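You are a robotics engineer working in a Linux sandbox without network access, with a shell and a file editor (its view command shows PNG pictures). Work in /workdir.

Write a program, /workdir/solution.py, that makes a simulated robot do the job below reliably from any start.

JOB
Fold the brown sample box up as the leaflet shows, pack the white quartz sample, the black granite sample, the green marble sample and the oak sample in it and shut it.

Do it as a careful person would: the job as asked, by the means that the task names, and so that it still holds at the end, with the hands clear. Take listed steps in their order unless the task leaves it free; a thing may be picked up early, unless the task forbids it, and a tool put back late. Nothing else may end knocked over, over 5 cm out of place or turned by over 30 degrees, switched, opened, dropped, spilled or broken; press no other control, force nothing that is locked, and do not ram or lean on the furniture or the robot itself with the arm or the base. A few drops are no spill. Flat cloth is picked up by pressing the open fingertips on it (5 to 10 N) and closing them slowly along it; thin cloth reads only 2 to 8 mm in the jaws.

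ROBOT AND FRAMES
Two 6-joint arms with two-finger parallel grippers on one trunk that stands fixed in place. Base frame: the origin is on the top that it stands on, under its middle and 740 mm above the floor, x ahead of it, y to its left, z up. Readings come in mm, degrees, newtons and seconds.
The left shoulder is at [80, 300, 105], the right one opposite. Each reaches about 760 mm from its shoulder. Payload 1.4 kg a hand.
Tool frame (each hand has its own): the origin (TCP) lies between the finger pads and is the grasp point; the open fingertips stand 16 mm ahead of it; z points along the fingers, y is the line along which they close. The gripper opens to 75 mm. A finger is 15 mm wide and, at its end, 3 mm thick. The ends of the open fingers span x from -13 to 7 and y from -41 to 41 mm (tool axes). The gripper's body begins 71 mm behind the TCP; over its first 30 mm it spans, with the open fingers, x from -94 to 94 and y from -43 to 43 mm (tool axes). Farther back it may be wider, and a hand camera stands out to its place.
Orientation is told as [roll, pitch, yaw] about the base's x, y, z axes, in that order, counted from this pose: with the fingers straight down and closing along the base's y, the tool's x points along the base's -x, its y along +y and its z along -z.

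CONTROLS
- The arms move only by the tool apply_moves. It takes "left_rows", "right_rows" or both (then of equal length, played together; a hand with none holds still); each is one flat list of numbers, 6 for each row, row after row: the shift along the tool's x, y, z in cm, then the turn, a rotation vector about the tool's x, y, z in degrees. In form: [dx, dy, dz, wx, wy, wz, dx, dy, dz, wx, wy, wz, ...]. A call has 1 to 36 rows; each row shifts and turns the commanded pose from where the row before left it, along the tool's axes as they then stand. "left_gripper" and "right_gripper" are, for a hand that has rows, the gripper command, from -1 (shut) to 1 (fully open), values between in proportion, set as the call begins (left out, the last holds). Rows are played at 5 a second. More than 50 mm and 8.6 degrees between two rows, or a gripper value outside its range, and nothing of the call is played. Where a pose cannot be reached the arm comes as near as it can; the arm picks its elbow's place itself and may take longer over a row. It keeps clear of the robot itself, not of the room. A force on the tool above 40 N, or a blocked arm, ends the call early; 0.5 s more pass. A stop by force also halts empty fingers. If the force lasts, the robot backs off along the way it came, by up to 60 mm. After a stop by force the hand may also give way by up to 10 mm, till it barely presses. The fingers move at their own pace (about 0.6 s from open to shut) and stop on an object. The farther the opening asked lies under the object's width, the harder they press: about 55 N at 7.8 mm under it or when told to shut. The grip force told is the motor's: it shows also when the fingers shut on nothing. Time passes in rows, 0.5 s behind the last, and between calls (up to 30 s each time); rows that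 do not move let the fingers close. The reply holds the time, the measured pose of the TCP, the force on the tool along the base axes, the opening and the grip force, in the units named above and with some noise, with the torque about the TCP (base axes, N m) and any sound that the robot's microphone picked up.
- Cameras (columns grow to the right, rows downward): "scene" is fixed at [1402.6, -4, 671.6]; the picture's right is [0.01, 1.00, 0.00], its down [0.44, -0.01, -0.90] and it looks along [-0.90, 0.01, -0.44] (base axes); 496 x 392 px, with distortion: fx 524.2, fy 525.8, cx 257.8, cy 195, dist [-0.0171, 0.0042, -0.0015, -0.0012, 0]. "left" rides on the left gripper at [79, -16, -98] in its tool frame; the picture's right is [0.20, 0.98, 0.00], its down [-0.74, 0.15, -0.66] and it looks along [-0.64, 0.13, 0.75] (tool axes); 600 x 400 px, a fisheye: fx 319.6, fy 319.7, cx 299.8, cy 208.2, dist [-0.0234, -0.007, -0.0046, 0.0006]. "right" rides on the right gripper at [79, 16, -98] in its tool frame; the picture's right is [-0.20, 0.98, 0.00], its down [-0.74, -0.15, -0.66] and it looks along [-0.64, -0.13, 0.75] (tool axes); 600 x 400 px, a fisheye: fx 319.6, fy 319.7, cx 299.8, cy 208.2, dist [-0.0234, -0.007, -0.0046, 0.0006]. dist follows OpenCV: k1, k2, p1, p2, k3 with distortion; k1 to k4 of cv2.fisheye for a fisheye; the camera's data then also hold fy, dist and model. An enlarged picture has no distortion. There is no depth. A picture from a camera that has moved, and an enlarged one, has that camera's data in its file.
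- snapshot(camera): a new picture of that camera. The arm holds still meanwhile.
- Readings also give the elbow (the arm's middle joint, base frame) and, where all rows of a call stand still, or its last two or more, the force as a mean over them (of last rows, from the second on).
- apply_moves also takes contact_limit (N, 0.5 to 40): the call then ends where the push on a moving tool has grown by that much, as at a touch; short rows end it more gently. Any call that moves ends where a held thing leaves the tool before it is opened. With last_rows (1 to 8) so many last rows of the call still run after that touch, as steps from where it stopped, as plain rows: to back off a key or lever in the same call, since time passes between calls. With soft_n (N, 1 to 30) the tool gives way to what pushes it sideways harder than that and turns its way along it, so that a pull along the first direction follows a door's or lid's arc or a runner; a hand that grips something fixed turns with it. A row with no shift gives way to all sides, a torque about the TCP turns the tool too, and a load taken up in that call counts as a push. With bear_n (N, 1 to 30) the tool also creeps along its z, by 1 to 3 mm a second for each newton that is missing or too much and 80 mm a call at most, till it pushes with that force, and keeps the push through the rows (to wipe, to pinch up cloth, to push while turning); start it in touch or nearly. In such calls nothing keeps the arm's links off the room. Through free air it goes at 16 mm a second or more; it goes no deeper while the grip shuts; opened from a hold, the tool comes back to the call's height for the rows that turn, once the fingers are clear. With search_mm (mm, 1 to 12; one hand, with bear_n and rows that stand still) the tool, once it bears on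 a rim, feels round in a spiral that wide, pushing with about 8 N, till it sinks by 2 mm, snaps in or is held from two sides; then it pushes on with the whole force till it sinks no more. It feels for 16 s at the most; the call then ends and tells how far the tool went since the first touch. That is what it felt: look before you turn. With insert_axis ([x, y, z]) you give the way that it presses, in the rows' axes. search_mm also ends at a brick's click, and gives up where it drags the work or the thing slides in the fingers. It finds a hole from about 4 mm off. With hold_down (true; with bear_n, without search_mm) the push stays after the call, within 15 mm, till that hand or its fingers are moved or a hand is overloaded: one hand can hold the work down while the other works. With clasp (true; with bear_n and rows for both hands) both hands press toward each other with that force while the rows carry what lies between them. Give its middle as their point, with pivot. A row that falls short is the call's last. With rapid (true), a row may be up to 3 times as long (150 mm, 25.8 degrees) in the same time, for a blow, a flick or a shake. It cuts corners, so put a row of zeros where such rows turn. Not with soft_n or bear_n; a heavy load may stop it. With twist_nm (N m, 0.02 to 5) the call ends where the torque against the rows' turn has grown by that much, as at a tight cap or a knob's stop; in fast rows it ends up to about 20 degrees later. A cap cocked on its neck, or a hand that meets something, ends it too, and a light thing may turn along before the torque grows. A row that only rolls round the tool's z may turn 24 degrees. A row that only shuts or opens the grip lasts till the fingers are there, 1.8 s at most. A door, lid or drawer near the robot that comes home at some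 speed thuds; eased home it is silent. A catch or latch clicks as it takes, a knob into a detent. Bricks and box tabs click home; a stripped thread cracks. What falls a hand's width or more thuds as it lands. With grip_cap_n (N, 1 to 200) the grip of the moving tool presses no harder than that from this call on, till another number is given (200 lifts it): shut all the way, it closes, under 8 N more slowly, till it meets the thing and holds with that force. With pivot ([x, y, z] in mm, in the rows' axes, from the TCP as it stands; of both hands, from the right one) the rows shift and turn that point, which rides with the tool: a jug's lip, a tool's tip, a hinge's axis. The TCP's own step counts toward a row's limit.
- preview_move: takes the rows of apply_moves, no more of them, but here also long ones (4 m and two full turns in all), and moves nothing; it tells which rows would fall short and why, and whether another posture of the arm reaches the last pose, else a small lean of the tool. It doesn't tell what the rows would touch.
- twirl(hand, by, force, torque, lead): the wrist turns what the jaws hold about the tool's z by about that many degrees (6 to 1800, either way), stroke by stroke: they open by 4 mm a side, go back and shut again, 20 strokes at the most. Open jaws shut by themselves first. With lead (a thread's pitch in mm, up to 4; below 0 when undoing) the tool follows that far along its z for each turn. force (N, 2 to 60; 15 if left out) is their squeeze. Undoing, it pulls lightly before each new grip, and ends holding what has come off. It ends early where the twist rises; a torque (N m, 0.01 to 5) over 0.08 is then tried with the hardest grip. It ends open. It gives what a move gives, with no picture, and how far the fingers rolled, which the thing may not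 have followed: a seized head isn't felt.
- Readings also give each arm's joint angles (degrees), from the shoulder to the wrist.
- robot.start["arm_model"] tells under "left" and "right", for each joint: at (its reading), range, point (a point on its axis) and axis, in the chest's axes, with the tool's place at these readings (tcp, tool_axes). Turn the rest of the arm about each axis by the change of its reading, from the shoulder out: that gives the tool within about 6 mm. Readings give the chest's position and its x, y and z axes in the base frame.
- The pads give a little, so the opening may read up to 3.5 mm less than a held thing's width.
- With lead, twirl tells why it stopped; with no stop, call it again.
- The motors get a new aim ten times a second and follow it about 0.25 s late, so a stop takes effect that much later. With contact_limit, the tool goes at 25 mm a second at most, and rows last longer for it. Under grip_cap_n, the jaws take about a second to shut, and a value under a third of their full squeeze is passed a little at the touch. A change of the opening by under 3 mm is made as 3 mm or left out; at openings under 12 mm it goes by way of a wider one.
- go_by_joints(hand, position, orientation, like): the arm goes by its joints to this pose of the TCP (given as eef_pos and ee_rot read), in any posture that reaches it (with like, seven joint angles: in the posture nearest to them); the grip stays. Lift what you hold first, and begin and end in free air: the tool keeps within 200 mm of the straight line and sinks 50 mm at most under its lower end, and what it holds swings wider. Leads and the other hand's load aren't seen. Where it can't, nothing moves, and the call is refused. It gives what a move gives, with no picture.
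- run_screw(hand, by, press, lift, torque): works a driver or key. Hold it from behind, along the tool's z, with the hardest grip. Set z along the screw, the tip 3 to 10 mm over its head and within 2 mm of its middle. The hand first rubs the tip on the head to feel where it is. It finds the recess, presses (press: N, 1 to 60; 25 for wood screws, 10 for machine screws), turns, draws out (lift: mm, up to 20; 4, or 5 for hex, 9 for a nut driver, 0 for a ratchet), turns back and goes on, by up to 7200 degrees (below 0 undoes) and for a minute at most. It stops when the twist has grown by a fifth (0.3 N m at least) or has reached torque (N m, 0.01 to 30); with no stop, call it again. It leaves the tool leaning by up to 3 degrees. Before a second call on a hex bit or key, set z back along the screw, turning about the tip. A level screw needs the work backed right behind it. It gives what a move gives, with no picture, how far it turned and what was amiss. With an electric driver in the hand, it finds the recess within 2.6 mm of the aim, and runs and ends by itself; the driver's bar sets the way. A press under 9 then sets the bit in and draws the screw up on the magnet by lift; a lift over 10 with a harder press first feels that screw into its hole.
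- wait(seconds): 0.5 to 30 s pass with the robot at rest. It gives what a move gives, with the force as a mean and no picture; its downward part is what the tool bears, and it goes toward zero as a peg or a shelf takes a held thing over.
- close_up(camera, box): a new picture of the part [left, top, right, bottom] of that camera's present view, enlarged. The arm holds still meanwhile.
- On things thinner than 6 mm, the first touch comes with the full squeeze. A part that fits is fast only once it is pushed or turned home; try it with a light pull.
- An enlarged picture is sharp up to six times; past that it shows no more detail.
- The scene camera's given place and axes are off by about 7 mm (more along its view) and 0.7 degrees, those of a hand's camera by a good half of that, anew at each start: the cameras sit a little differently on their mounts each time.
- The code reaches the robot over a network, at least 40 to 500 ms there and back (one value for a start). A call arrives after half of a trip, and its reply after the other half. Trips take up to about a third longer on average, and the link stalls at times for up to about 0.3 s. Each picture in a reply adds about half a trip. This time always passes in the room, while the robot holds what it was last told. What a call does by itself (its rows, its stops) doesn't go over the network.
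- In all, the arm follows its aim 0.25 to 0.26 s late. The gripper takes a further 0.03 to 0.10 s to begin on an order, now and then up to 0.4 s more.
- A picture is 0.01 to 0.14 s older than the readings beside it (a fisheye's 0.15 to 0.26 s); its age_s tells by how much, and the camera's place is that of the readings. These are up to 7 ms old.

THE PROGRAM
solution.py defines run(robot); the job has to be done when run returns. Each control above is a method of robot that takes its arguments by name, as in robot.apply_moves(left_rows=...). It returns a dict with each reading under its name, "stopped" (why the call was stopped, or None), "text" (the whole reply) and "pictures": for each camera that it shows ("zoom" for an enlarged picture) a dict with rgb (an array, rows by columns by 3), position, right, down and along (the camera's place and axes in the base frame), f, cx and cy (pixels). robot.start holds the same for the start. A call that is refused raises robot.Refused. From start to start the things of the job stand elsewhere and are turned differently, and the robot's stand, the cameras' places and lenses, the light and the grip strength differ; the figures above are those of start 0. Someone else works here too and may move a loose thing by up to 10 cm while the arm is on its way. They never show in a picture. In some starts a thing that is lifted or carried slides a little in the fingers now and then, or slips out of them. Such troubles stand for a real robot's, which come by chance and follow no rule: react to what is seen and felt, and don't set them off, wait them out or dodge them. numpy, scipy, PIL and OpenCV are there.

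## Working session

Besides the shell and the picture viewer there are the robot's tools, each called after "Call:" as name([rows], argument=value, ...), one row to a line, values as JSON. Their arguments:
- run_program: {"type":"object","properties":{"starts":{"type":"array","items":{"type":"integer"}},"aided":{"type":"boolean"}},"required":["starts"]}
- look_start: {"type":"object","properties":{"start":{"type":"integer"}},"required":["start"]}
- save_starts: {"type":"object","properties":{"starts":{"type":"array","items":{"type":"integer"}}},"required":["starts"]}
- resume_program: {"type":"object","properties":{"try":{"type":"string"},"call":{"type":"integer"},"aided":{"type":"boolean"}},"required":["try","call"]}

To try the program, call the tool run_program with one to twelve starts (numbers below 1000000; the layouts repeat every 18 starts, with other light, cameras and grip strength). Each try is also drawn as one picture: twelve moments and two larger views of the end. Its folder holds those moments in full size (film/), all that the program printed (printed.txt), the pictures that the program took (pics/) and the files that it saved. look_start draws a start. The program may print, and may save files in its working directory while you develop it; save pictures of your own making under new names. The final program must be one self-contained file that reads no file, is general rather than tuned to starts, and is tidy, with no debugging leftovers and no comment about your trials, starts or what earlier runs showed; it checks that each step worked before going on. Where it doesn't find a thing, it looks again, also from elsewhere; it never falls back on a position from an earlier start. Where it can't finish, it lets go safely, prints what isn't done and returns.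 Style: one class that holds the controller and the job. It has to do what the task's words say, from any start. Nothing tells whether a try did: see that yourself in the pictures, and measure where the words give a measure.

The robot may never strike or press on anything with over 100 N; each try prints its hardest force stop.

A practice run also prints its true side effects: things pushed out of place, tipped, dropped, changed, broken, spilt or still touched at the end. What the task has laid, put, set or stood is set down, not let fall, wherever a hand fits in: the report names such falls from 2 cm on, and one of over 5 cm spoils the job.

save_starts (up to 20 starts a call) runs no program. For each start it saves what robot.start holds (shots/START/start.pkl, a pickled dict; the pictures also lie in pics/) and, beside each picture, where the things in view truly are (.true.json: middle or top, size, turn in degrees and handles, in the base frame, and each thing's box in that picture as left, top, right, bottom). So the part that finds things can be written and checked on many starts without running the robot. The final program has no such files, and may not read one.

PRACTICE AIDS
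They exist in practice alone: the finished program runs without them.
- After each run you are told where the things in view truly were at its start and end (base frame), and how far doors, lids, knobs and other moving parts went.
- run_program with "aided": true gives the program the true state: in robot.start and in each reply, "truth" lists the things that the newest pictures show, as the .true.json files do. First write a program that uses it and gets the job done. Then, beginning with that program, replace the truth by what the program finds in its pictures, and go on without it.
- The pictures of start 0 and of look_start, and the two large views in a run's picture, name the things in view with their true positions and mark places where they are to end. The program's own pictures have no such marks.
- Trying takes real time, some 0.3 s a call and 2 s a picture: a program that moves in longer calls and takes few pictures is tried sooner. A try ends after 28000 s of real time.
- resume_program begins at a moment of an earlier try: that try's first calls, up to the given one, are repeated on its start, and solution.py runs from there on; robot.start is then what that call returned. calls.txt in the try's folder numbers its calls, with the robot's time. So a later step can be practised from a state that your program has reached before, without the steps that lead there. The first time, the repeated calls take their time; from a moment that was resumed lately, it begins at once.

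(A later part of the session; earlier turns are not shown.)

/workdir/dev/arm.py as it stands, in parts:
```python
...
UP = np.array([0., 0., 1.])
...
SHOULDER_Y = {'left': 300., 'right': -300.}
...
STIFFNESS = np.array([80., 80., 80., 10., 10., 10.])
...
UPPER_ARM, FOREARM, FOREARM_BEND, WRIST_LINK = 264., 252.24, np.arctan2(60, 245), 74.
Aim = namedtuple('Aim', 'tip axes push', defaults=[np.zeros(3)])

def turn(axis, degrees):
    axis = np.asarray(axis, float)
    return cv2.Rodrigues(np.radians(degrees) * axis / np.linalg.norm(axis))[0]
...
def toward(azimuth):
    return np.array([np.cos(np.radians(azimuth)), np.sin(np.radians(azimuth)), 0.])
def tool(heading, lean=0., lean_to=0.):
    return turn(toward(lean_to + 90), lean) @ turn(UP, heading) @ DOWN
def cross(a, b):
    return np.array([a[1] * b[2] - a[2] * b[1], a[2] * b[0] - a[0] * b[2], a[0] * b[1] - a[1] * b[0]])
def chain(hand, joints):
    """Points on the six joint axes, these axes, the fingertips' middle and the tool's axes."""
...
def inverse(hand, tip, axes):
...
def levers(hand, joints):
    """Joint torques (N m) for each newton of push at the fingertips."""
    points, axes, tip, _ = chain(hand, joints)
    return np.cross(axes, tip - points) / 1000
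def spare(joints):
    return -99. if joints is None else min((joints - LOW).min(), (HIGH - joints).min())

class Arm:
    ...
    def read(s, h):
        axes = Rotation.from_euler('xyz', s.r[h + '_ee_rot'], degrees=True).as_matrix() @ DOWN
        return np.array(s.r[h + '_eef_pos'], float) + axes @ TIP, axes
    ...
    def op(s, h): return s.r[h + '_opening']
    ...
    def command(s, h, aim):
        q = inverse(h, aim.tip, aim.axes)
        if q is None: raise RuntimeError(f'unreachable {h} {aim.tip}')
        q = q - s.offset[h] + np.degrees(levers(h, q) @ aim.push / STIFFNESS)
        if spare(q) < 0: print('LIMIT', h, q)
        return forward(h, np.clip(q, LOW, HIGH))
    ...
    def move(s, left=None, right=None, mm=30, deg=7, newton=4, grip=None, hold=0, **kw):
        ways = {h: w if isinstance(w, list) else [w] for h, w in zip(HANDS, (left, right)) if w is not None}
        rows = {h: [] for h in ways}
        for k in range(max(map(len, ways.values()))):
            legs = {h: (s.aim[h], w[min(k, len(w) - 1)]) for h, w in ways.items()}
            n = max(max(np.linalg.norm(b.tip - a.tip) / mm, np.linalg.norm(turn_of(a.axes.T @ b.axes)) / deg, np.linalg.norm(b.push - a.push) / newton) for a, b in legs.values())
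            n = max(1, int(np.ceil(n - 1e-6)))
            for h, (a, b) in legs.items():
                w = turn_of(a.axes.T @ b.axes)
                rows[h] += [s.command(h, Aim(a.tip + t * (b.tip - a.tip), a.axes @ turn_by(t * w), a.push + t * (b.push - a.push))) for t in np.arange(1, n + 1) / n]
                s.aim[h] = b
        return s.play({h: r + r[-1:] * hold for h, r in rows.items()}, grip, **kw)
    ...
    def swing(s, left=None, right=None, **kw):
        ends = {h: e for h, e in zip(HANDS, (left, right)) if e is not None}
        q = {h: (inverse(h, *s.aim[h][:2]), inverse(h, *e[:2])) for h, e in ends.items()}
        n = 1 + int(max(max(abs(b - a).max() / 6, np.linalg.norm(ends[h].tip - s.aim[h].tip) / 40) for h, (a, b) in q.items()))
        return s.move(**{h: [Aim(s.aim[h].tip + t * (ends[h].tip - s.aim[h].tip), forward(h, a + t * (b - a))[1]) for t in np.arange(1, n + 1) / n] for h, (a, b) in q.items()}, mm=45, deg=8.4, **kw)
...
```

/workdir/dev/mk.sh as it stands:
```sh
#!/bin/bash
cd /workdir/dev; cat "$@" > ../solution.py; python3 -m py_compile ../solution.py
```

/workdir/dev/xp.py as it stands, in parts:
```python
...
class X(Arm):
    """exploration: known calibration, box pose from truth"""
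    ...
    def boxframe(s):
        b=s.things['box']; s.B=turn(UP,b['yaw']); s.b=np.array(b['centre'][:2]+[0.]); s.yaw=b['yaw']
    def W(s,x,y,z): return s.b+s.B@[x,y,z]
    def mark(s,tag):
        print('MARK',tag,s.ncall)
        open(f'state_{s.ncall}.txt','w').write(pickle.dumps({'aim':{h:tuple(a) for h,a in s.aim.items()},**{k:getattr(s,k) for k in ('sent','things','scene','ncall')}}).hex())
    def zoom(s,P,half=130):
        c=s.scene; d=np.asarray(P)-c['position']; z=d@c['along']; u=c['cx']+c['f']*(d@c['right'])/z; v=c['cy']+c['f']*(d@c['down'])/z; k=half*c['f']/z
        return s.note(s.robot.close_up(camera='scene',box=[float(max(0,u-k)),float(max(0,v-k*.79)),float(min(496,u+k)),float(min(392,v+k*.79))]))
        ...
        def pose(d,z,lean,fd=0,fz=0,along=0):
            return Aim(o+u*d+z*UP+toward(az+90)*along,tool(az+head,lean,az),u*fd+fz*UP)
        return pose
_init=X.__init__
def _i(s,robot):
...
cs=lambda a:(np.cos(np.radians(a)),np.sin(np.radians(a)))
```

View /workdir/pics/leaf.png

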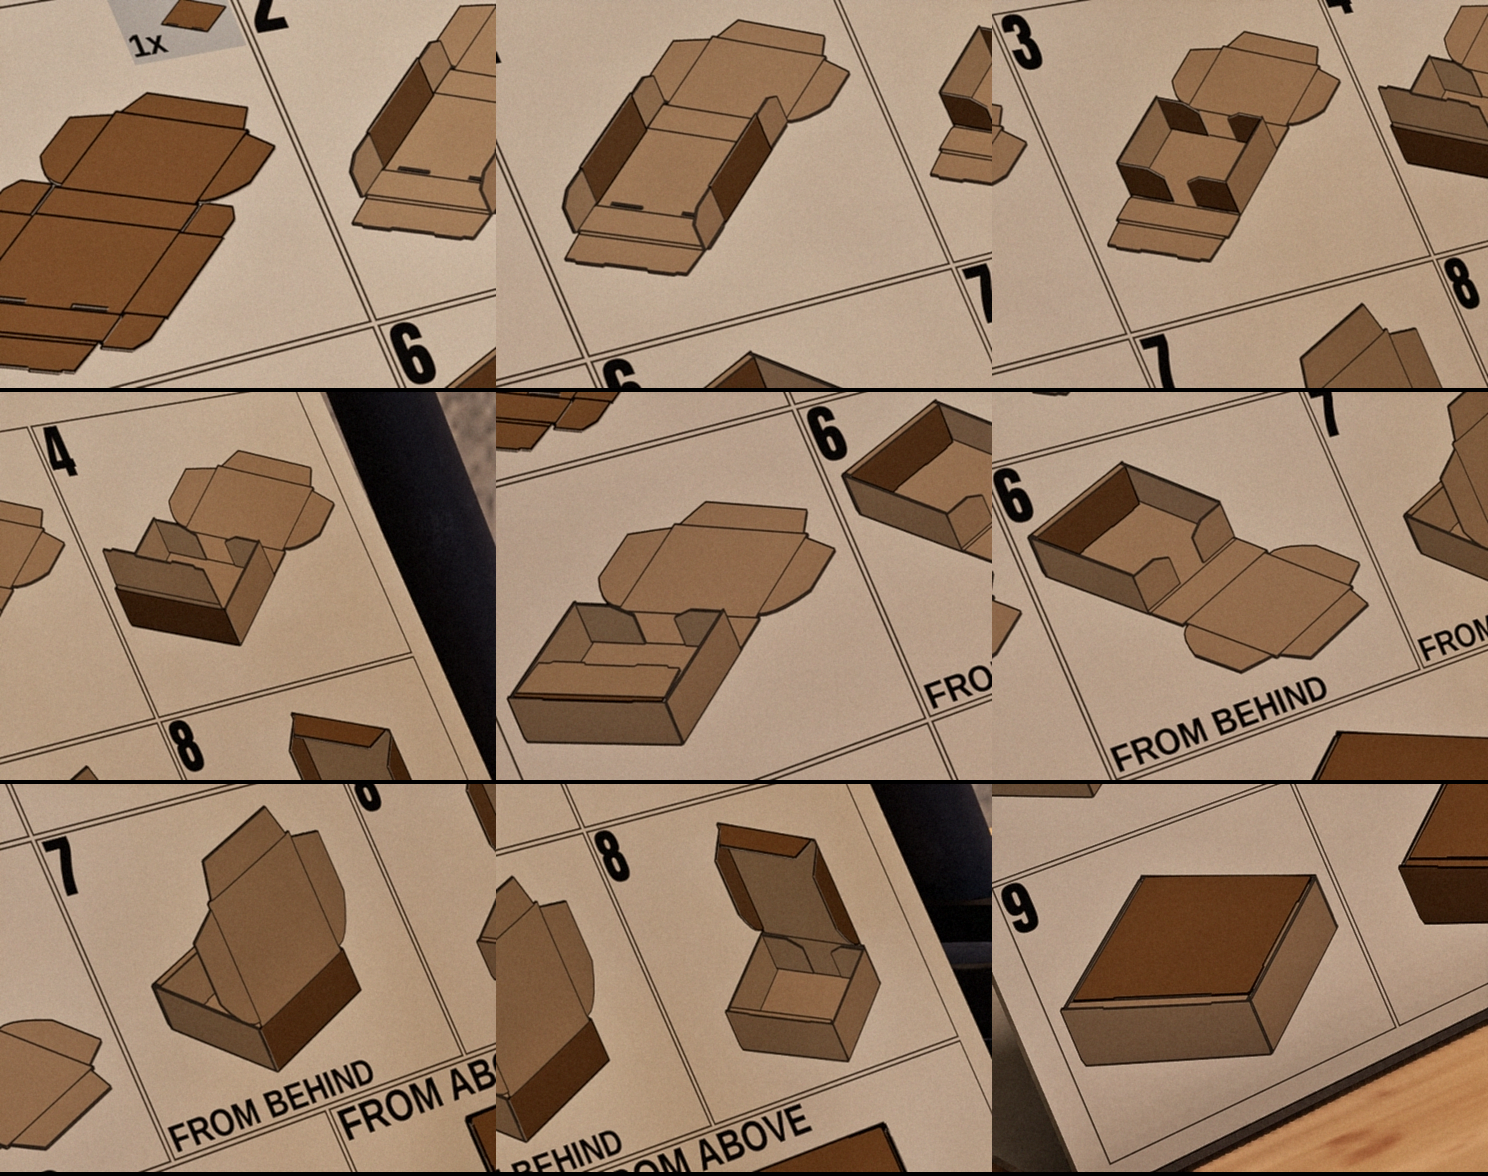

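View /workdir/pics/blank.png

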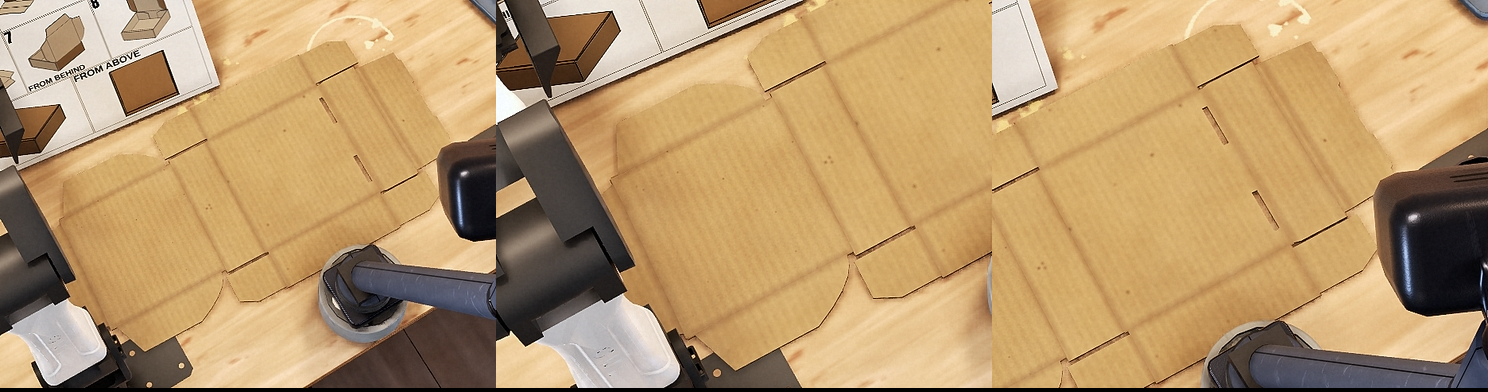

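```bash
cd /workdir; cat dev/e6.py; for r in 014 015 016 017; do echo == $r; cut -c1-220 runs/${r}_start6/printed.txt | head -40; done
```

```text
def run(robot):
    d=Cal(robot); d.boxframe(); d.sync()
    h='right'
    d.calibrate(h,[(d.W(-40,0,120),tool(d.yaw-50)),(d.W(0,30,90),tool(d.yaw-110)),(d.W(-40,30,80),tool(d.yaw))])
    T=lambda a:tool(d.yaw-90,a,d.yaw)
    inner=lambda w:np.array([-3,w/2,16])
    outer=lambda w:np.array([-3,-w/2,16])
    op=lambda:d.r[h+'_opening']
    def rep(tag):
        d.loc(h,inner(op()),tag); p,R=d.pose(h); print('      outer',(p+R@outer(op())-d.b)@d.B,'grip',d.r[h+'_finger_force']); d.angles()
    P=d.W(-100,0,20)
    for cap,w0,dep in ((15,75,-18),(12,62,-18),(30,75,-22)):
        d.boxframe()
        x0=-127+w0
        d.tip(h,d.W(x0,0,20),T(-2),inner(w0),grip={h:w0},grip_cap_n=cap); d.see(h,keep=lambda P:P[:,0]>-200)
        d.tip(h,d.W(x0,0,dep),T(-2),inner(w0),mm=8); rep('press')
        d.grip(h,w0-14); rep('grip')
        D=x0+76.5
        for a in (6,12,20,30):
            th=np.radians(a)+np.arcsin(D*np.sin(np.radians(a))/48); w=np.hypot(D+48*np.cos(th),48*np.sin(th))
            d.tip(h,d.W(x0,0,dep),T(a),inner(w),deg=4,grip={h:w-10}); rep(f'roll {a}')
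        d.zoom(P,70)
        d.tip(h,d.W(x0,0,50),T(30),inner(w),grip={h:75}); rep('open'); d.zoom(P,70)
        d.tip(h,d.W(x0,0,60),T(0),inner(w))
== 014
press    r 8s tip [-90.   -0.9   1.4] cmd [-91.    0.  -19.3] F [ 0.2 -1.1 21.9] op 74.7 0.2 |  | 239.0 -90.0 2.0 73.0 0
pinch    r 14s tip [-90.7  -0.7   1.2] cmd [-91.    0.  -19.2] F [-2.5 -1.2 21.3] op 71.0 7.7 |  | 239.0 -91.0 2.0 73.0 0
roll     r 17s tip [-81.2  -0.3  10.8] cmd [-83.1  -0.   -4.3] F [2.1 0.5 7. ] op 38.8 0.0 | LS=7 | 238.0 -96.0 2.0 72.0 0
free     r 18s tip [-85.1  -2.3  29.7] cmd [-83.1  -0.   30.7] F [ 0.7  0.1 -0.9] op 74.7 0.2 | LS=7 | 237.0 -96.0 2.0 72.0 0
["right hand out of reach, approached as far as the arm can: row 12 (row 12: the arm would meet the robot's body; short by 4.0 mm and 3.0 degrees)"]
beside   r 22s tip [-116.6    0.4   27. ] cmd [-115.3    0.    23.2] F [0.  0.3 0.4] op 59.5 0.1 | LS=7 | 237.0 -96.0 2.0 72.0 0
under    r 23s tip [-86.3  -0.7  24.8] cmd [-83.3   0.   23.2] F [-0.3 -4.3  1.8] op 59.5 0.0 | LS=7 | 240.0 -79.0 2.0 74.0 0
half     r 24s tip [-92.8   0.3  16.3] cmd [-89.4   0.   14.1] F [0.6 0.5 1.2] op 19.5 0.1 | LS=8 | 242.0 -63.0 2.0 75.0 0
grip     r 26s tip [-89.8   0.1  13.4] cmd [-87.1   0.   12.1] F [-1.9 -4.7  0.6] op 0.0 41.6 | LS=8 | 243.0 -59.0 2.0 75.0 0
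arc60    r 27s tip [-86.6  -0.1  10.4] cmd [-84.    0.    8.5] F [-0.6  0.9  0.3] op 0.0 41.1 | LS=5 | 243.0 -59.0 2.0 75.0 0
arc90    r 29s tip [-80.3   0.5  10.4] cmd [-76.5   0.   10.5] F [-1.6  1.4 -0.2] op 0.0 41.4 | LS=6 | 243.0 -58.0 2.0 76.0 0
arc105   r 30s tip [-74.9  -0.2  10.3] cmd [-72.6   0.   10. ] F [-3.6  1.8 -1.4] op 0.0 41.1 | LS=6 | 243.0 -58.0 2.0 76.0 0
arc115   r 32s tip [-73.   -0.2   9.1] cmd [-70.2  -0.    9.1] F [-0.9 -0.7  1.7] op 0.0 41.1 | LS=6 | 243.0 -58.0 2.0 76.0 0
back     r 33s tip [-78.6  -0.6  14.8] cmd [-76.5  -0.   14.5] F [ 2.8  0.3 -0.7] op 0.0 41.5 | LS=6 | 243.0 -58.0 2.0 76.0 0
open     r 35s tip [-78.7  -0.3  14.7] cmd [-76.5   0.   14.5] F [ 1.3 -0.2  0.5] op 40.0 0.0 | LS=6 | 243.0 -58.0 2.0 76.0 0
away     r 37s tip [-194.4    0.1  107.3] cmd [-196.5    0.   100. ] F [ 1.7  1.8 -2.4] op 40.0 0.1 | LS=6 | 243.0 -58.0 2.0 76.0 0
press    l 43s tip [89.8 -0.4  0. ] cmd [ 91.   -0.  -19.3] F [-2.4 -4.9 12.2] op 75.0 0.1 | LS=6 | 243.0 -58.0 2.0 76.0 0
pinch    l 49s tip [92.1  0.2 -0.2] cmd [ 91.    0.  -19.2] F [ 2.3 -0.8  9.1] op 58.3 7.6 | LS=6 | 243.0 -58.0 2.0 76.0 0
roll     l 51s tip [88.6  0.3 11.9] cmd [91.3  0.  -6.7] F [4.1 4.5 7.6] op 36.9 0.1 | LS=6 | 244.0 -54.0 2.0 76.0 0
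free     l 52s tip [93.2 -1.  29.9] cmd [91.3 -0.  28.3] F [ 5.9  5.1 -0.1] op 75.0 0.1 | LS=6 | 242.0 -56.0 2.0 76.0 0
beside   l 56s tip [113.8  -0.5  23.6] cmd [115.3   0.   23.2] F [-0.7  1.6  0.9] op 60.1 0.1 | LS=6 | 242.0 -56.0 2.0 76.0 0
under    l 57s tip [82.7 -0.2 25.1] cmd [83.3 -0.  23.2] F [0.9 4.7 0.2] op 60.1 0.1 | LS=6 | 242.0 -56.0 2.0 76.0 0
half     l 58s tip [89.  -0.2 16.3] cmd [89.4 -0.  14.1] F [-1.  -4.3 -0.4] op 20.1 0.1 | LS=6 | 242.0 -56.0 2.0 76.0 0
grip     l 60s tip [87.7 -1.  14.5] cmd [87.1 -0.  12.1] F [-0.9  0.8 -2.9] op 0.0 31.4 | LS=6 | 242.0 -56.0 2.0 76.0 0
arc60    l 61s tip [84.2 -0.1 10. ] cmd [84.  -0.   8.5] F [ 1.8  2.9 -1. ] op 0.0 31.5 | LS=6 | 242.0 -56.0 2.0 76.0 0
arc90    l 63s tip [76.6  0.2 11.8] cmd [76.5 -0.  10.5] F [ 2.7  2.7 -0.9] op 0.0 30.4 | LS=6 | 242.0 -56.0 2.0 76.0 0
arc105   l 64s tip [73.2  0.1 11.7] cmd [72.6  0.  10. ] F [ 3.3  3.6 -0.2] op 0.0 31.4 | LS=6 | 242.0 -56.0 2.0 76.0 0
arc115   l 66s tip [70.7  1.  10.4] cmd [70.2 -0.   9.1] F [ 8.5  6.7 -0.6] op 0.0 31.6 | LS=6 | 242.0 -56.0 2.0 76.0 0
back     l 67s tip [74.6  0.8 14. ] cmd [76.5 -0.  14.5] F [-4.3 -6.7  0.5] op 0.0 31.6 | LS=6 | 242.0 -56.0 2.0 76.0 0
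open     l 69s tip [76.   1.1 14. ] cmd [76.5 -0.  14.5] F [-1.4  0.1 -0.6] op 40.0 0.1 | LS=6 | 242.0 -56.0 2.0 76.0 0
away     l 71s tip [196.   -1.5  99.4] cmd [196.5   0.  100. ] F [-2.5 -5.7  2.2] op 40.0 0.0 | LS=6 | 242.0 -56.0 2.0 76.0 0
MARK sides 44
== 015
Traceback (most recent call last):
  File "solution.py", line 330, in run
    d.jmove(h,P+[0,0,60],R,grip={h:0}); rec(h,'free')
    ~~~~~~~^^^^^^^^^^^^^^^^^^^^^^^^^^^
  File "solution.py", line 243, in jmove
    a,b=ik(h,*s.cmd[h]),ik(h,p,R); n=int(max(abs(b-a))/4)+1; p0=s.cmd[h][0]
                                                 ~^~
TypeError: unsupported operand type(s) for -: 'NoneType' and 'float'
== 016
== 017
above  6s l 134.4,-1.7,11.1 e0.9,-1.7,3.1 F-1.1,0.1,-1.9 op0 | r -132.9,-2.1,9.1 e0.6,-2.1,1.1 F0.6,0.3,-1.1 op0 |  | 239 -90 2 73 0
touch  7s l 137.6,0.8,-0.9 e4.1,0.8,-1.9 F-1.0,-0.0,-2.8 op0 | r -136.3,-0.6,3.0 e-2.8,-0.6,2.0 F3.0,0.1,-7.5 op0 |  | 239 -90 2 73 0
edge   8s l 124.8,0.6,2.2 e-2.7,0.6,1.2 F-3.4,-0.1,-1.6 op0 | r -126.3,-3.0,3.5 e1.2,-3.0,2.5 F5.1,0.3,-4.3 op0 |  | 240 -87 2 74 0
edge   9s l 105.8,1.0,9.0 e-21.7,1.0,8.0 F-3.1,-0.5,-0.8 op0 | r -113.4,-3.3,8.3 e14.1,-3.3,7.3 F4.3,-0.2,-1.8 op0 |  | 241 -82 2 74 0
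arc5   10s l 94.6,-3.4,17.4 e-32.8,-3.4,12.2 F0.3,-0.0,1.0 op0 | r -102.5,-8.8,16.6 e24.9,-8.8,11.5 F-1.1,0.1,2.3 op0 |  | 241 -82 2 74 0
arc10  11s l 94.5,-3.3,21.0 e-32.2,-3.3,11.6 F0.2,0.0,1.0 op0 | r -101.3,-9.2,21.2 e25.4,-9.2,11.9 F-1.0,0.1,1.9 op0 |  | 241 -82 2 74 0
arc20  13s l 92.6,-3.0,27.2 e-32.0,-3.0,9.8 F0.5,0.1,1.4 op0 | r -98.9,-8.9,29.7 e25.7,-8.9,12.2 F-0.7,0.0,1.2 op0 |  | 241 -82 2 74 0
arc30  14s l 94.0,-1.0,31.4 e-27.1,-1.0,6.4 F0.5,-0.2,0.8 op0 | r -99.9,-7.1,34.0 e21.2,-7.1,9.0 F-0.5,-0.1,0.8 op0 |  | 241 -82 2 74 0
arc45  16s l 95.3,-1.5,36.5 e-18.1,-1.5,1.6 F0.5,0.0,0.8 op0 | r -99.1,-4.9,39.2 e14.4,-4.9,4.3 F-0.9,-0.1,1.4 op0 |  | 241 -82 2 74 0
arc60  17s l 91.2,-0.6,42.4 e-12.3,-0.6,-0.2 F0.2,-0.1,-0.0 op0 | r -93.9,-4.4,43.8 e9.6,-4.4,1.2 F-1.0,-0.0,1.4 op0 |  | 241 -82 2 74 0
arc75  19s l 82.9,-0.2,47.9 e-9.1,-0.2,0.6 F0.3,0.0,0.1 op0 | r -85.6,-2.7,49.3 e6.3,-2.7,2.0 F0.2,0.0,-0.1 op0 |  | 241 -82 2 74 0
arc90  21s l 72.3,0.1,51.1 e-7.2,0.1,2.1 F-0.2,-0.1,-0.6 op0 | r -73.8,-2.3,50.1 e5.7,-2.3,1.1 F-0.4,-0.1,0.7 op0 |  | 241 -82 2 74 0
arc100 22s l 66.0,0.4,49.5 e-5.2,0.4,1.2 F-0.5,-0.1,-0.9 op0 | r -66.7,-1.0,49.1 e4.5,-1.0,0.8 F-0.0,-0.1,0.2 op0 |  | 241 -82 2 74 0
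arc112 23s l 57.6,1.1,44.1 e-3.9,1.1,-1.4 F-0.0,-0.2,-0.4 op0 | r -58.9,0.2,45.5 e2.6,0.2,-0.0 F0.2,-0.1,-0.2 op0 |  | 241 -82 2 74 0
free   25s l 96.2,-0.4,48.4 e-0.3,-0.4,-1.6 F0.4,0.1,0.8 op0 | r -96.1,-0.2,50.7 e0.4,-0.2,0.7 F0.3,0.1,-0.5 op0 |  | 241 -82 2 74 0
MARK sides 24
```

```bash
cd /workdir; cat dev/e10.py; for r in 019 020; do echo == $r; cut -c1-200 runs/${r}_start6/printed.txt | head -24; done; echo; cut -c1-200 runs/012_start6/printed.txt | tail -32
```

```text
def run(robot):
    d=X(robot)
    for h,o,sx,head in (('right','left',-1,90),('left','right',1,-90)):
        d.boxframe()
        F0=d.hinge((sx*76.5,0),90-90*sx,head); G=d.hinge((0,0),90+90*sx,-head)
        u=toward(d.yaw+90-90*sx); v=toward(d.yaw+90)
        def F(dd,Y,z,ln,fd=0,fy=0,fz=0,w=75):
            A=F0(dd,z,ln,fd,fz); y=A.axes[:,1]*np.sign(A.axes[:,1]@u); return Aim(A.tip-y*w/2+v*Y,A.axes,A.push+v*fy)
        def outer():
            p,R=d.pose(h); y=R[:,1]*np.sign(R[:,1]@u); return p+y*d.op(h)/2-F0(0,0,0).tip
        def rep(t): d.rep(t,h); q=outer(); print('        pad %.1f %.1f %.1f'%(q@u,q@v,q[2]))
        P=d.W(sx*90,-70,20); ln=8; Y0=-106; L=-73.2-Y0
        d.swing(**{h:F(50,Y0,70,ln),o:G(-10,70,30,along=0)},grip={h:75,o:0})
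        d.move(**{h:F(50,Y0,7,ln),o:G(-10,10,30)})
        d.move(**{h:F(50,Y0,-2,ln,0,0,-1),o:G(-10,2,30,0,-4)},mm=5); rep('touch')
        z0=outer()[2]; t=d.pose(o)[0]
        d.move(**{h:[F(46,Y0,z0,ln,-3,0,-3),F(46,Y0,z0,ln,-8,0,-2)],o:Aim(t,d.aim[o].axes,-20*UP)},mm=3,newton=2); rep('edge')
        d0=outer()@u
        for th in (10,20,30,40,55):
            c,s=cs(th); fp=min(2.3,th/9); side=fp/5.3*20
            d.move(**{h:F(d0,-73.2-L*c,z0+L*s+46*cs(side)[1]+3,ln,-8,fp*s,fp*c-1)},mm=4); rep(f'ear{th}')
        d.zoom(P,100)
        d.move(**{h:F(60,-73.2-L*c,z0+L*s+5,ln)}); rep('off')
        ln=38
        d.move(**{h:[F(58,-105,25,ln,w=40),F(58,-105,z0+4,ln,w=40)]},grip={h:40}); rep('beside')
        d.move(**{h:F(39,-105,z0+3,ln,w=40)},mm=8); rep('under'); d.zoom(P,100)
        d.move(**{h:F(39,-85,z0+3,ln,-1,1,w=40)},mm=8); rep('slide')
        d.move(**{h:F(39,-40,z0+3,ln,-2.5,1.5,-1.5,w=40)},mm=8); rep('slide'); d.zoom(P,100)
        for th,f,ln in ((15,5,38),(25,5,38),(45,4,38),(60,3,35),(75,1,30),(90,0,25),(100,0,20),(112,0,20)):
            c,s=cs(th); fp=min(5.5,th/3.7); r=41
            d.move(**{h:F(r*c+1.5*s,-40,r*s+z0+1,ln,-f*c-fp*s,0,-f*s+fp*c,w=40)},mm=5); rep(f'arc{th}')
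        d.zoom(P,100)
        d.move(**{h:F(8,-40,43,20,w=40)},mm=10); rep('free')
        d.move(**{h:[F(10,-40,80,10),F(80,-40,80,10)],o:[G(-10,10,30),G(40,90,30)]}); d.rep('up',h,o)
    d.mark('sides')
== 019
above  6s r -89.6,0.5,13.9 e0.8,0.5,1.7 F0.4,0.0,-1.6 op75 | l 10.5,-1.7,13.5 e0.5,-1.7,3.5 F-1.1,0.1,-1.4 op0 |  | 239 -90 2 73 0
touch  7s r -90.2,-0.3,6.8 e0.2,-0.3,3.6 F1.3,0.2,-5.1 op75 | l 14.2,1.7,2.8 e4.2,1.7,0.8 F-1.9,-0.1,-5.3 op0 |  | 239 -90 2 73 0
slide  8s r -89.2,-0.2,6.8 e-1.8,-0.2,-0.0 F3.6,0.2,-3.5 op75 | l 17.3,0.9,-0.3 e3.1,-0.8,-3.2 F-0.7,0.5,-19.3 op0 |  | 239 -90 2 73 0
edge   10s r -85.7,-1.3,7.4 e1.6,-1.3,0.6 F8.9,0.4,-2.2 op75 | l 17.3,1.1,-0.3 e3.2,-0.6,-3.2 F-0.7,0.5,-19.3 op0 |  | 239 -90 2 73 0
1.6283936919155373 46.3218630220527
arc5   11s r -85.6,-1.1,8.8 e-0.1,-1.1,-2.2 F8.4,0.3,2.2 op75 | LS=2 | 239 -90 2 73 0
arc10  12s r -85.3,-1.2,12.0 e-0.3,-1.2,-3.2 F8.3,0.3,3.0 op75 | LS=6 | 239 -90 2 73 0
arc15  13s r -84.7,-1.3,15.0 e-0.7,-1.3,-4.3 F8.2,0.3,3.7 op75 | LS=10 | 239 -90 2 73 0
arc20  14s r -83.3,-1.5,18.8 e-0.5,-1.5,-4.4 F8.3,0.4,3.6 op75 | LS=14 | 239 -89 2 73 0
arc25  16s r -33.2,-18.5,41.3 e48.0,-18.5,14.1 F-0.1,0.3,0.9 op75 |  | 239 -89 2 73 0
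arc30  17s r -31.2,-18.0,44.2 e48.1,-18.0,13.4 F-0.4,0.0,0.7 op75 |  | 239 -89 2 73 0
arc40  18s r -37.3,-14.1,46.3 e37.1,-14.1,8.6 F-0.2,0.1,0.3 op75 |  | 239 -89 2 73 0
arc50  19s r -40.8,-10.0,48.1 e27.7,-10.0,4.5 F-0.4,-0.1,0.8 op75 |  | 239 -89 2 73 0
arc60  20s r -39.8,-7.5,51.2 e21.9,-7.5,2.8 F-0.6,-0.1,1.1 op75 |  | 239 -89 2 73 0
free   22s r -92.7,-0.5,48.1 e1.7,-0.5,0.8 F-0.1,0.0,-0.5 op75 | l 18.1,1.4,-0.4 e3.9,-0.3,-3.2 F-0.9,0.5,-19.5 op0 |  | 239 -89 2 73 0
up     24s r -98.8,0.6,83.5 e0.5,0.6,-1.7 F-0.6,-0.2,1.8 op75 | l 39.8,0.5,85.5 e-0.2,0.5,-4.5 F1.0,-0.1,1.6 op0 |  | 239 -89 2 73 0
above  28s l 89.6,-0.6,15.7 e-0.7,-0.6,3.5 F-0.3,0.0,-1.6 op75 | r -9.3,-0.5,12.3 e0.7,-0.5,2.3 F1.4,0.3,-2.0 op0 |  | 239 -89 2 73 0
touch  29s l 91.4,0.5,4.8 e1.1,0.5,1.5 F-0.4,0.0,-1.8 op75 | r -12.7,1.3,4.9 e-2.7,1.3,2.9 F4.9,0.4,-9.4 op0 |  | 239 -89 2 73 0
slide  30s l 87.0,1.3,4.7 e-0.4,1.3,-0.1 F-3.0,-0.2,-2.9 op75 | r -16.5,3.2,1.8 e-3.9,1.9,-3.1 F0.9,-0.4,-19.5 op0 |  | 239 -89 2 73 0
edge   31s l 80.2,1.4,6.3 e-7.2,1.4,1.5 F-10.9,-0.4,-1.8 op75 | r -16.6,3.3,1.6 e-3.9,2.0,-3.3 F0.8,-0.5,-19.3 op0 |  | 239 -89 2 73 0
-0.4100875427880464 40.65411530502942
arc5   33s l 77.8,1.7,8.5 e-2.0,1.7,-0.5 F-11.6,-0.5,0.0 op75 | RS=3 | 238 -91 2 73 0
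arc10  34s l 77.7,1.7,8.7 e-1.6,1.7,-4.5 F-11.2,-0.4,1.3 op75 | RS=3 | 238 -91 2 73 0
arc15  35s l 77.6,1.9,10.5 e-0.8,1.9,-6.7 F-11.0,-0.3,1.9 op75 | RS=5 | 238 -91 2 73 0
== 020
touch  7s r -89.7,-106.5,6.4 e-0.3,-0.5,3.2 F0.7,-0.0,-3.5 op75 |  | 239 -90 2 73 0
        pad 50.3 -106.4 1.2
edge   10s r -66.9,-110.6,10.5 e18.4,-4.6,4.1 F4.4,-0.1,-1.6 op75 |  | 239 -90 1 73 0
        pad 27.0 -110.9 2.4
ear10  12s r -26.7,-116.2,30.1 e39.7,-10.7,11.6 F0.1,0.1,0.2 op75 |  | 239 -90 2 73 0
        pad -14.0 -116.6 18.7
ear20  13s r -26.9,-110.0,39.1 e39.5,-6.0,11.8 F-0.1,0.0,0.9 op75 |  | 239 -90 2 73 0
        pad -13.9 -110.5 27.8
ear30  14s r -27.3,-106.0,45.0 e39.1,-4.4,12.2 F0.2,0.1,0.3 op75 |  | 239 -90 2 73 0
        pad -13.4 -106.3 33.9
ear40  15s r -28.4,-100.4,48.5 e38.1,-2.0,11.0 F-0.1,0.1,0.7 op75 |  | 239 -90 2 73 0
        pad -12.4 -100.7 37.2
ear55  16s r -29.8,-96.7,52.7 e36.6,-4.7,9.5 F0.2,0.9,0.9 op75 |  | 239 -90 2 73 0
        pad -10.8 -96.8 41.9
off    18s r -98.6,-91.3,38.6 e0.7,0.7,0.3 F-0.2,-0.2,-0.1 op75 |  | 239 -90 2 73 0
        pad 59.2 -91.4 33.2
beside 20s r -118.9,-105.3,19.0 e-0.2,-0.3,1.5 F0.9,-0.0,-1.2 op40 |  | 239 -90 2 73 0
        pad 58.2 -105.4 6.7
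under  21s r -99.9,-105.8,18.5 e-0.2,-0.8,2.0 F1.2,-0.0,-1.6 op40 |  | 239 -90 2 73 0
        pad 39.1 -105.9 6.1
slide  23s r -98.5,-78.7,17.4 e1.3,6.3,0.9 F0.6,-0.0,-0.2 op40 |  | 239 -90 2 73 0
        pad 37.7 -78.4 5.0
slide  25s r -96.8,-34.8,18.4 e2.9,5.2,1.9 F1.0,0.6,-1.2 op40 |  | 239 -90 2 73 0
        pad 35.9 -34.7 5.8

grip r t 30.0 tip [-54.6   0.9   2.8] cmd [-55.   -0.  -12.1] drot [ 0.3 -0.2  0.3] F [-2.2 -0.6 16.5] op 71.0
      outer [-125.5    0.6    0.1] grip 8.2
     {} box [238.0, -91.0, 2.0] 73.0 0
roll 2 r t 31.4 tip [-54.4   1.1   2.2] cmd [-53.1   0.  -12. ] drot [ 0.5 -0.8  0.2] F [-5.7 -1.3 14.3] op 70.7
      outer [-125.1    0.8    3.7] grip 6.9
     {'left side': 5} box [238.0, -91.0, 2.0] 73.0 0
roll 6 r t 32.4 tip [-54.    1.3   2. ] cmd [-53.2   0.  -12. ] drot [ 0.6 -0.5  0.2] F [-6.8 -2.1 11.7] op 70.4
      outer [-124.1    1.     8.7] grip 5.0
     {'left side': 12} box [238.0, -91.0, 2.0] 73.0 0
roll 12 r t 34.6 tip [-59.8   0.4   2.2] cmd [-64.6  -0.   -9.5] drot [ 0.4 -1.5  0.1] F [ 2.6 -1.3 10.2] op 46.5
      outer [-105.5    0.2   10.6] grip 0.1
     {} box [238.0, -96.0, 2.0] 72.0 0
roll 20 r t 36.1 tip [-68.2   0.8   2.7] cmd [-75.2  -0.   -3.9] drot [ 0.6 -2.  -0.2] F [-1.1  0.4 -0.1] op 21.7
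      outer [-88.8   0.8   9.4] grip 0.1
     {} box [237.0, -102.0, 2.0] 72.0 0
roll 30 r t 37.6 tip [-81.7   1.7   3.4] cmd [-81.8   0.    4.6] drot [ 0.1 -0.2 -0.2] F [-2.1  0.3  0.1] op 0.0
      outer [-81.7   1.7   3.4] grip 42.0
     {} box [236.0, -107.0, 2.0] 71.0 0
roll 40 r t 39.3 tip [-76.6   0.7   6.6] cmd [-77.2   0.    8.3] drot [ 0.1 -0.3 -0.1] F [-3.7  1.8  0.5] op 0.0
      outer [-76.6   0.7   6.6] grip 41.3
     {} box [236.0, -107.0, 2.0] 71.0 0
UNREACHABLE right -3.036936477629098 [array([ 49. ,  36.3,  97.4,  88.6, -18.5,  75.1])]
['right hand out of reach, approached as far as the arm can: row 4 (row 4: joint 4 at its end (1 is at the shoulder); short by 3.0 mm and 3.0 degrees)']
roll 50 r t 40.8 tip [-74.4   1.2   7.1] cmd [-72.1  -0.   10.8] drot [ 0.2 -3.1 -0.3] F [-1.1 -0.4  0.4] op 0.0
      outer [-74.4   1.2   7.1] grip 41.6
     {} box [236.0, -107.0, 2.0] 71.0 0
UNREACHABLE right -3.036936477629112 [array([ 49.4,  38.7,  95.2,  91. , -18.9,  76.2])]
STOPPED stopped in row 1 (right hand): the force on the tool passed its limit at 48 N (the readings are from after the stop); the commanded pose is now the measured one
open r t 42.2 tip [-53.1  -5.2   3.9] cmd [-53.1  -5.2   3.9] drot [0. 0. 0.] F [-2.6 -1.  -0.8] op 59.5
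      outer [-95.6 -10.   45.3] grip 0.0
     {'left front ear': 1, 'front wall': 1, 'left side': 1, 'left back ear': 1} box [240.0, -99.0, 2.0] 72.0 0
     {'left front ear': 1, 'front wall': 1, 'left side': 1, 'left back ear': 1} box [240.0, -99.0, 2.0] 72.0 0
```

```bash
cd /workdir/dev; python3 - <<'E'
s=open('arm.py').read()
s=s.replace("Aim = namedtuple('Aim', 'tip axes push', defaults=[np.zeros(3)])","Aim = namedtuple('Aim', 'tip axes push twist', defaults=[np.zeros(3), np.zeros(3)])")
s=s.replace("np.degrees(levers(h, q) @ aim.push / STIFFNESS)","np.degrees((levers(h, q) @ aim.push + chain(h, q)[1] @ aim.twist) / STIFFNESS)")
s=s.replace("a.push + t * (b.push - a.push))) for t","a.push + t * (b.push - a.push), a.twist + t * (b.twist - a.twist))) for t")
s=s.replace("def spare(joints):","""def by_finger(point, axes, aside, push=np.zeros(3)):
    arm = axes[:, 1] * aside
    return Aim(point - arm, axes, push, cross(arm, push) / 1000)
def spare(joints):""")
open('arm.py','w').write(s)
s=open('xp.py').read()
s=s.replace("_init=X.__init__","""    def az(s,h,p): return np.degrees(np.arctan2(p[1]-SHOULDER_Y[h],p[0]-60))
    def drag(s,pts,to,yaw,f=7):
        s.boxframe(); b0,y0=s.b.copy(),s.yaw
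        def at(h,t,z,fz=0):
            p=b0+t*(np.r_[to,0]-b0)+turn(UP,y0+t*(yaw-y0))@[*pts[h],z]; a=s.az(h,p)
            return Aim(p,tool(a,15,a+180),-fz*UP)
        s.swing(**{h:at(h,0,40) for h in pts},grip={h:0 for h in pts})
        s.move(**{h:[at(h,0,8),at(h,0,2,f)] for h in pts},mm=15)
        s.move(**{h:[at(h,t,2,f) for t in np.linspace(0,1,8)] for h in pts},mm=15); s.rep('drag',*pts)
        s.move(**{h:[at(h,1,2),at(h,1,60)] for h in pts}); s.boxframe()
    def park(s,h,**kw):
        y=SHOULDER_Y[h]; return s.swing(**{h:Aim(np.array([300,y*1.1,150.]),tool(0))},**kw)
    def heading(s,h,p,axis):
        a=s.az(h,p); return a+((axis-a+90)%180-90)
_init=X.__init__""")
open('xp.py','w').write(s)
E
cat > e13.py <<'E'
def pinch(d,h,xy,out,L,cap,N,ths,z0=2.3,tilt=-3.5,gap=4):
    d.boxframe(); o=d.W(*xy,0); az=d.yaw+out; u=toward(az); head=d.heading(h,o,az+90)
    sg=np.sign(tool(head)[:,1]@u); D=75-L-gap
    def A(lean,w,z,f): return by_finger(o-u*D+z*UP,tool(head,lean,az+180),-sg*w/2,-f*UP)
    def rep(t):
        p,R=d.pose(h); y=R[:,1]*sg*d.op(h)/2; a,b=p-y-o,p+y-o
        d.rep(t); print('      in %.1f %.1f out %.1f %.1f op %.1f g %.0f Fz %.0f'%(a@u,a[2],b@u,b[2],d.op(h),d.r[h+'_finger_force'],d.r[h+'_wrist_force'][2]))
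    d.swing(**{h:A(tilt,75,50,0)},grip={h:75},grip_cap_n=cap)
    d.move(**{h:[A(tilt,75,10,0),A(tilt,75,z0,3)]},mm=15)
    d.move(**{h:A(tilt,75,z0,N)},newton=6); rep('press')
    d.move(**{h:A(tilt,D+L,z0,N)},grip={h:0},hold=4); rep('pinch')
    for th in ths:
        c,s=cs(th); x,z=D+L*c,L*s
        d.move(**{h:A(np.degrees(np.arctan2(z,x)),np.hypot(x,z),z0,N)},deg=3); rep(f'th{th}')
    d.zoom(o,100)
    lean=np.degrees(np.arctan2(z,x))
    d.move(**{h:A(lean,np.hypot(x,z),z0+3,0)},newton=8)
    d.move(**{h:[A(lean,75,z0+12,0),A(lean,75,z0+50,0),A(0,75,z0+80,0)]},grip={h:75}); rep('off')
def run(robot):
    d=X(robot)
    d.drag({'left':(30,90),'right':(-10,-110)},(310,-40),55)
    d.park('right'); d.mark('placed')
    pinch(d,'left',(-76.5,0),180,47.8,15,26,(10,20,30,45,60))
    d.park('left')
    pinch(d,'right',(76.5,0),0,47.8,20,26,(10,20,30,45,60))
    d.park('right'); d.mark('lifted'); d.zoom(d.b,200)
E
./mk.sh arm.py xp.py e13.py
```

```text
(no output)
```

Call:
run_program(starts=[6], aided=true)

```text
start 6: the program crashed; ended at 14 s after 7 calls; force stops 0; side effects: none; picture: runs/023_start6/film.png
truly, at the start (base frame, mm): brown sample box middle [239.0, -90.0, 2.0], turned 73.0 degrees; white quartz sample middle [400.0, 159.0, 14.0], turned -176.0 degrees; brown sample box inside top [237.0, -89.0, 3.0], turned 73.0 degrees; black granite sample middle [308.0, 244.0, 14.0], turned -176.0 degrees; green marble sample middle [321.0, 148.0, 14.0], turned -168.0 degrees; oak sample middle [388.0, 254.0, 14.0], turned -175.0 degrees; blue sample tray middle [354.0, 201.0, 6.0], turned -172.0 degrees; brown sample box left front ear middle [307.0, -216.0, 2.0], turned to -0.0 degrees (shut 90.0, open 0.0); brown sample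 box inner wall middle [387.0, -135.0, 2.0], turned to -0.0 degrees (shut 90.0, open 0.0); brown sample box wall top middle [361.0, -127.0, 2.0], turned to -0.0 degrees (shut 90.0, open 0.0); brown sample box front wall middle [335.0, -119.0, 2.0], turned to -0.0 degrees (shut 90.0, open 0.0); brown sample box left side middle [209.0, -186.0, 2.0], turned to -0.0 degrees (shut 90.0, open 0.0); brown sample box right front ear middle [366.0, -24.0, 2.0], turned to -0.0 degrees (shut 90.0, open 0.0); brown sample box right side middle [268.0, 6.0, 2.0], turned to -0.0 degrees (shut 90.0, open 0.0); brown sample box left back ear middle [114.0, -157.0, 2.0], turned to 0.0 degrees (shut 90.0, open 0.0); brown sample box right back ear middle [172.0, 35.0, 2.0], turned to 0.0 degrees (shut 90.0, open 0.0)
truly, at the end (base frame, mm): brown sample box middle [284.0, -58.0, 2.0], turned 62.0 degrees; white quartz sample middle [400.0, 159.0, 14.0], turned -176.0 degrees; brown sample box inside top [282.0, -57.0, 3.0], turned 62.0 degrees; black granite sample middle [308.0, 244.0, 14.0], turned -176.0 degrees; green marble sample middle [321.0, 148.0, 14.0], turned -168.0 degrees; oak sample middle [388.0, 254.0, 14.0], turned -175.0 degrees; brown sample box right back ear middle [242.0, 77.0, 2.0], turned to 0.1 degrees (shut 90.0, open 0.0); brown sample box back wall middle [195.0, -11.0, 2.0], turned to 0.0 degrees (shut 90.0, open 0.0); brown sample box right side middle [331.0, 31.0, 2.0], turned to 0.1 degrees (shut 90.0, open 0.0); brown sample box right lid wing middle [149.0, 114.0, 2.0], turned to 0.1 degrees (shut 90.0, open 0.0); brown sample box lid middle [110.0, 33.0, 2.0], turned to -0.0 degrees (shut 90.0, open 0.0); brown sample box left back ear middle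 [149.0, -101.0, 2.0], turned to 0.1 degrees (shut 90.0, open 0.0); brown sample box right front ear middle [421.0, -16.0, 2.0], turned to 0.0 degrees (shut 90.0, open 0.0); brown sample box left side middle [237.0, -147.0, 2.0], turned to 0.1 degrees (shut 90.0, open 0.0); blue sample tray middle [354.0, 201.0, 6.0], turned -172.0 degrees; brown sample box front wall middle [373.0, -105.0, 2.0], turned to -0.0 degrees (shut 90.0, open 0.0)
truly, parts that move: brown sample box left front ear turns from 90 (shut) to 0 (open) degrees: -0 at the start, -0 to -0 on the way, 0 at the end; brown sample box inner wall turns from 90 (shut) to 0 (open) degrees: -0 at the start, -0 to -0 on the way, -0 at the end; brown sample box wall top turns from 90 (shut) to 0 (open) degrees: -0 at the start, -0 to 0.3 on the way, 0.3 at the end; brown sample box front wall turns from 90 (shut) to 0 (open) degrees: -0 at the start, -0 to -0 on the way, -0 at the end; brown sample box left side turns from 90 (shut) to 0 (open) degrees: -0 at the start, -0 to 0.1 on the way, 0.1 at the end; brown sample box right front ear turns from 90 (shut) to 0 (open) degrees: -0 at the start, -0 to -0 on the way, 0 at the end; brown sample box right side turns from 90 (shut) to 0 (open) degrees: -0 at the start, -0 to 0.1 on the way, 0.1 at the end; brown sample box left back ear turns from 90 (shut) to 0 (open) degrees: 0 at the start, 0 to 0.1 on the way, 0.1 at the end
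drag   10s l 104.6,34.9,4.8 e-20.3,11.9,2.8 F3.3,-2.4,-7.8 op0 | r 6.0,-133.3,0.5 e-19.0,21.5,-1.5 F2.4,-2.6,-9.7 op0 |  | 277 -62 2 63 0
MARK placed 7
Traceback (most recent call last):
  File "solution.py", line 222, in run
    pinch(d,'left',(-76.5,0),180,47.8,15,26,(10,20,30,45,60))
    ~~~~~^^^^^^^^^^^^^^^^^^^^^^^^^^^^^^^^^^^^^^^^^^^^^^^^^^^^
  File "solution.py", line 207, in pinch
    d.swing(**{h:A(tilt,75,50,0)},grip={h:75},grip_cap_n=cap)
    ~~~~~~~^^^^^^^^^^^^^^^^^^^^^^^^^^^^^^^^^^^^^^^^^^^^^^^^^^
  File "solution.py", line 145, in swing
    n = 1 + int(max(max(abs(b - a).max() / 6, np.linalg.norm(ends[h].tip - s.aim[h].tip) / 40) for h, (a, b) in q.items()))
                ~~~^^^^^^^^^^^^^^^^^^^^^^^^^^^^^^^^^^^^^^^^^^^^^^^^^^^^^^^^^^^^^^^^^^^^^^^^^^^^^^^^^^^^^^^^^^^^^^^^^^^^^^^
  File "solution.py", line 145, in <genexpr>
    n = 1 + int(max(max(abs(b - a).max() / 6, np.linalg.norm(ends[h].tip - s.aim[h].tip) / 40) for h, (a, b) in q.items()))
                            ~~^~~
TypeError: unsupported operand type(s) for -: 'NoneType' and 'float'
```

```bash
cd /workdir/dev; cat > t_map.py <<'E'
exec(open('arm.py').read())
# max lean toward azimuth (relative to the arm's own azimuth; 0 = away from the shoulder) at distance r, closing axis along the lean
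for z in (2,50):
  print('z',z,' lean dir:',list(range(0,181,30)))
  for r in (150,200,250,300,350,400,430,460,490,520,550):
    row=[]
    for a in range(0,181,30):
        ok=[]
        for ln in range(0,91,5):
            p=np.array([60+r,300,z]); ok.append(max(spare(inverse('left',p,tool(a+k,ln,a))) for k in (90,-90,270))>4)
        l=[5*i for i,o in enumerate(ok) if o]; row.append(f'{l[0]:2d}-{l[-1]:2d}' if l else '  -  ')
    print(r,*row)
E
python3 t_map.py
```

```text
z 2  lean dir: [0, 30, 60, 90, 120, 150, 180]
150  0-45  0-50  0-60  0-80  0-90  0-90  0-90
200  0-40  0-40  0-55  0-75  0-90  0-90  0-35
250  0-30  0-35  0-45  0-70  0-90  0-70  0-40
300  0-25  0-30  0-35  0-60  0-85  0-75  0-50
350  0-20  0-25  0-30  0-55  0-80  0-75  0-65
400  0-10  0-15  0-20  0-50  0-80  0-80  0-70
430  0-10  0-10  0-10  0-40  0-85  0-80  0-70
460  0- 5  0-10  0- 0  0-15  0-90  0-85  0-75
490  0- 0   -     -     -   10-90  5-85  0-75
520   -     -     -     -   25-90 10-85  5-80
550   -     -     -     -   40-90 20-90 10-85
z 50  lean dir: [0, 30, 60, 90, 120, 150, 180]
150  0-30  0-30  0-40  0-60  0-90  0-90  0-90
200  0-25  0-30  0-40  0-60  0-90  0-90  0-50
250  0-20  0-25  0-35  0-55  0-85  0-75  0-50
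300  0-15  0-20  0-25  0-55  0-85  0-80  0-55
350  0-10  0-15  0-20  0-50  0-80  0-80  0-65
400  0- 5  0-10  0-10  0-35  0-80  0-85  0-75
430  0- 5  0- 0  0- 0  0-10  0-85  0-85  0-80
460  0- 0   -     -     -   10-90  5-85  0-80
490   -     -     -     -   20-90 10-90  5-80
520   -     -     -     -   35-90 15-90 10-85
550   -     -     -     -   50-90 20-90 15-85
```

```bash
cd /workdir/dev; python3 - <<'E'
s=open('xp.py').read()
s=s.replace("""            return Aim(p,tool(a,15,a+180),-fz*UP)""","""            v=np.r_[to,0]-b0+np.radians(yaw-y0)*np.cross(UP,p-b0-t*(np.r_[to,0]-b0)); v*=0.5*(0<t<=1)/np.linalg.norm(v)
            return Aim(p,tool(a,15,a+180),fz*(v-UP))""")
open('xp.py','w').write(s)
s=open('e13.py').read()
s=s.replace("(310,-40),55","(285,-50),70")
open('e13.py','w').write(s)
E
./mk.sh arm.py xp.py e13.py
```

```text
(no output)
```

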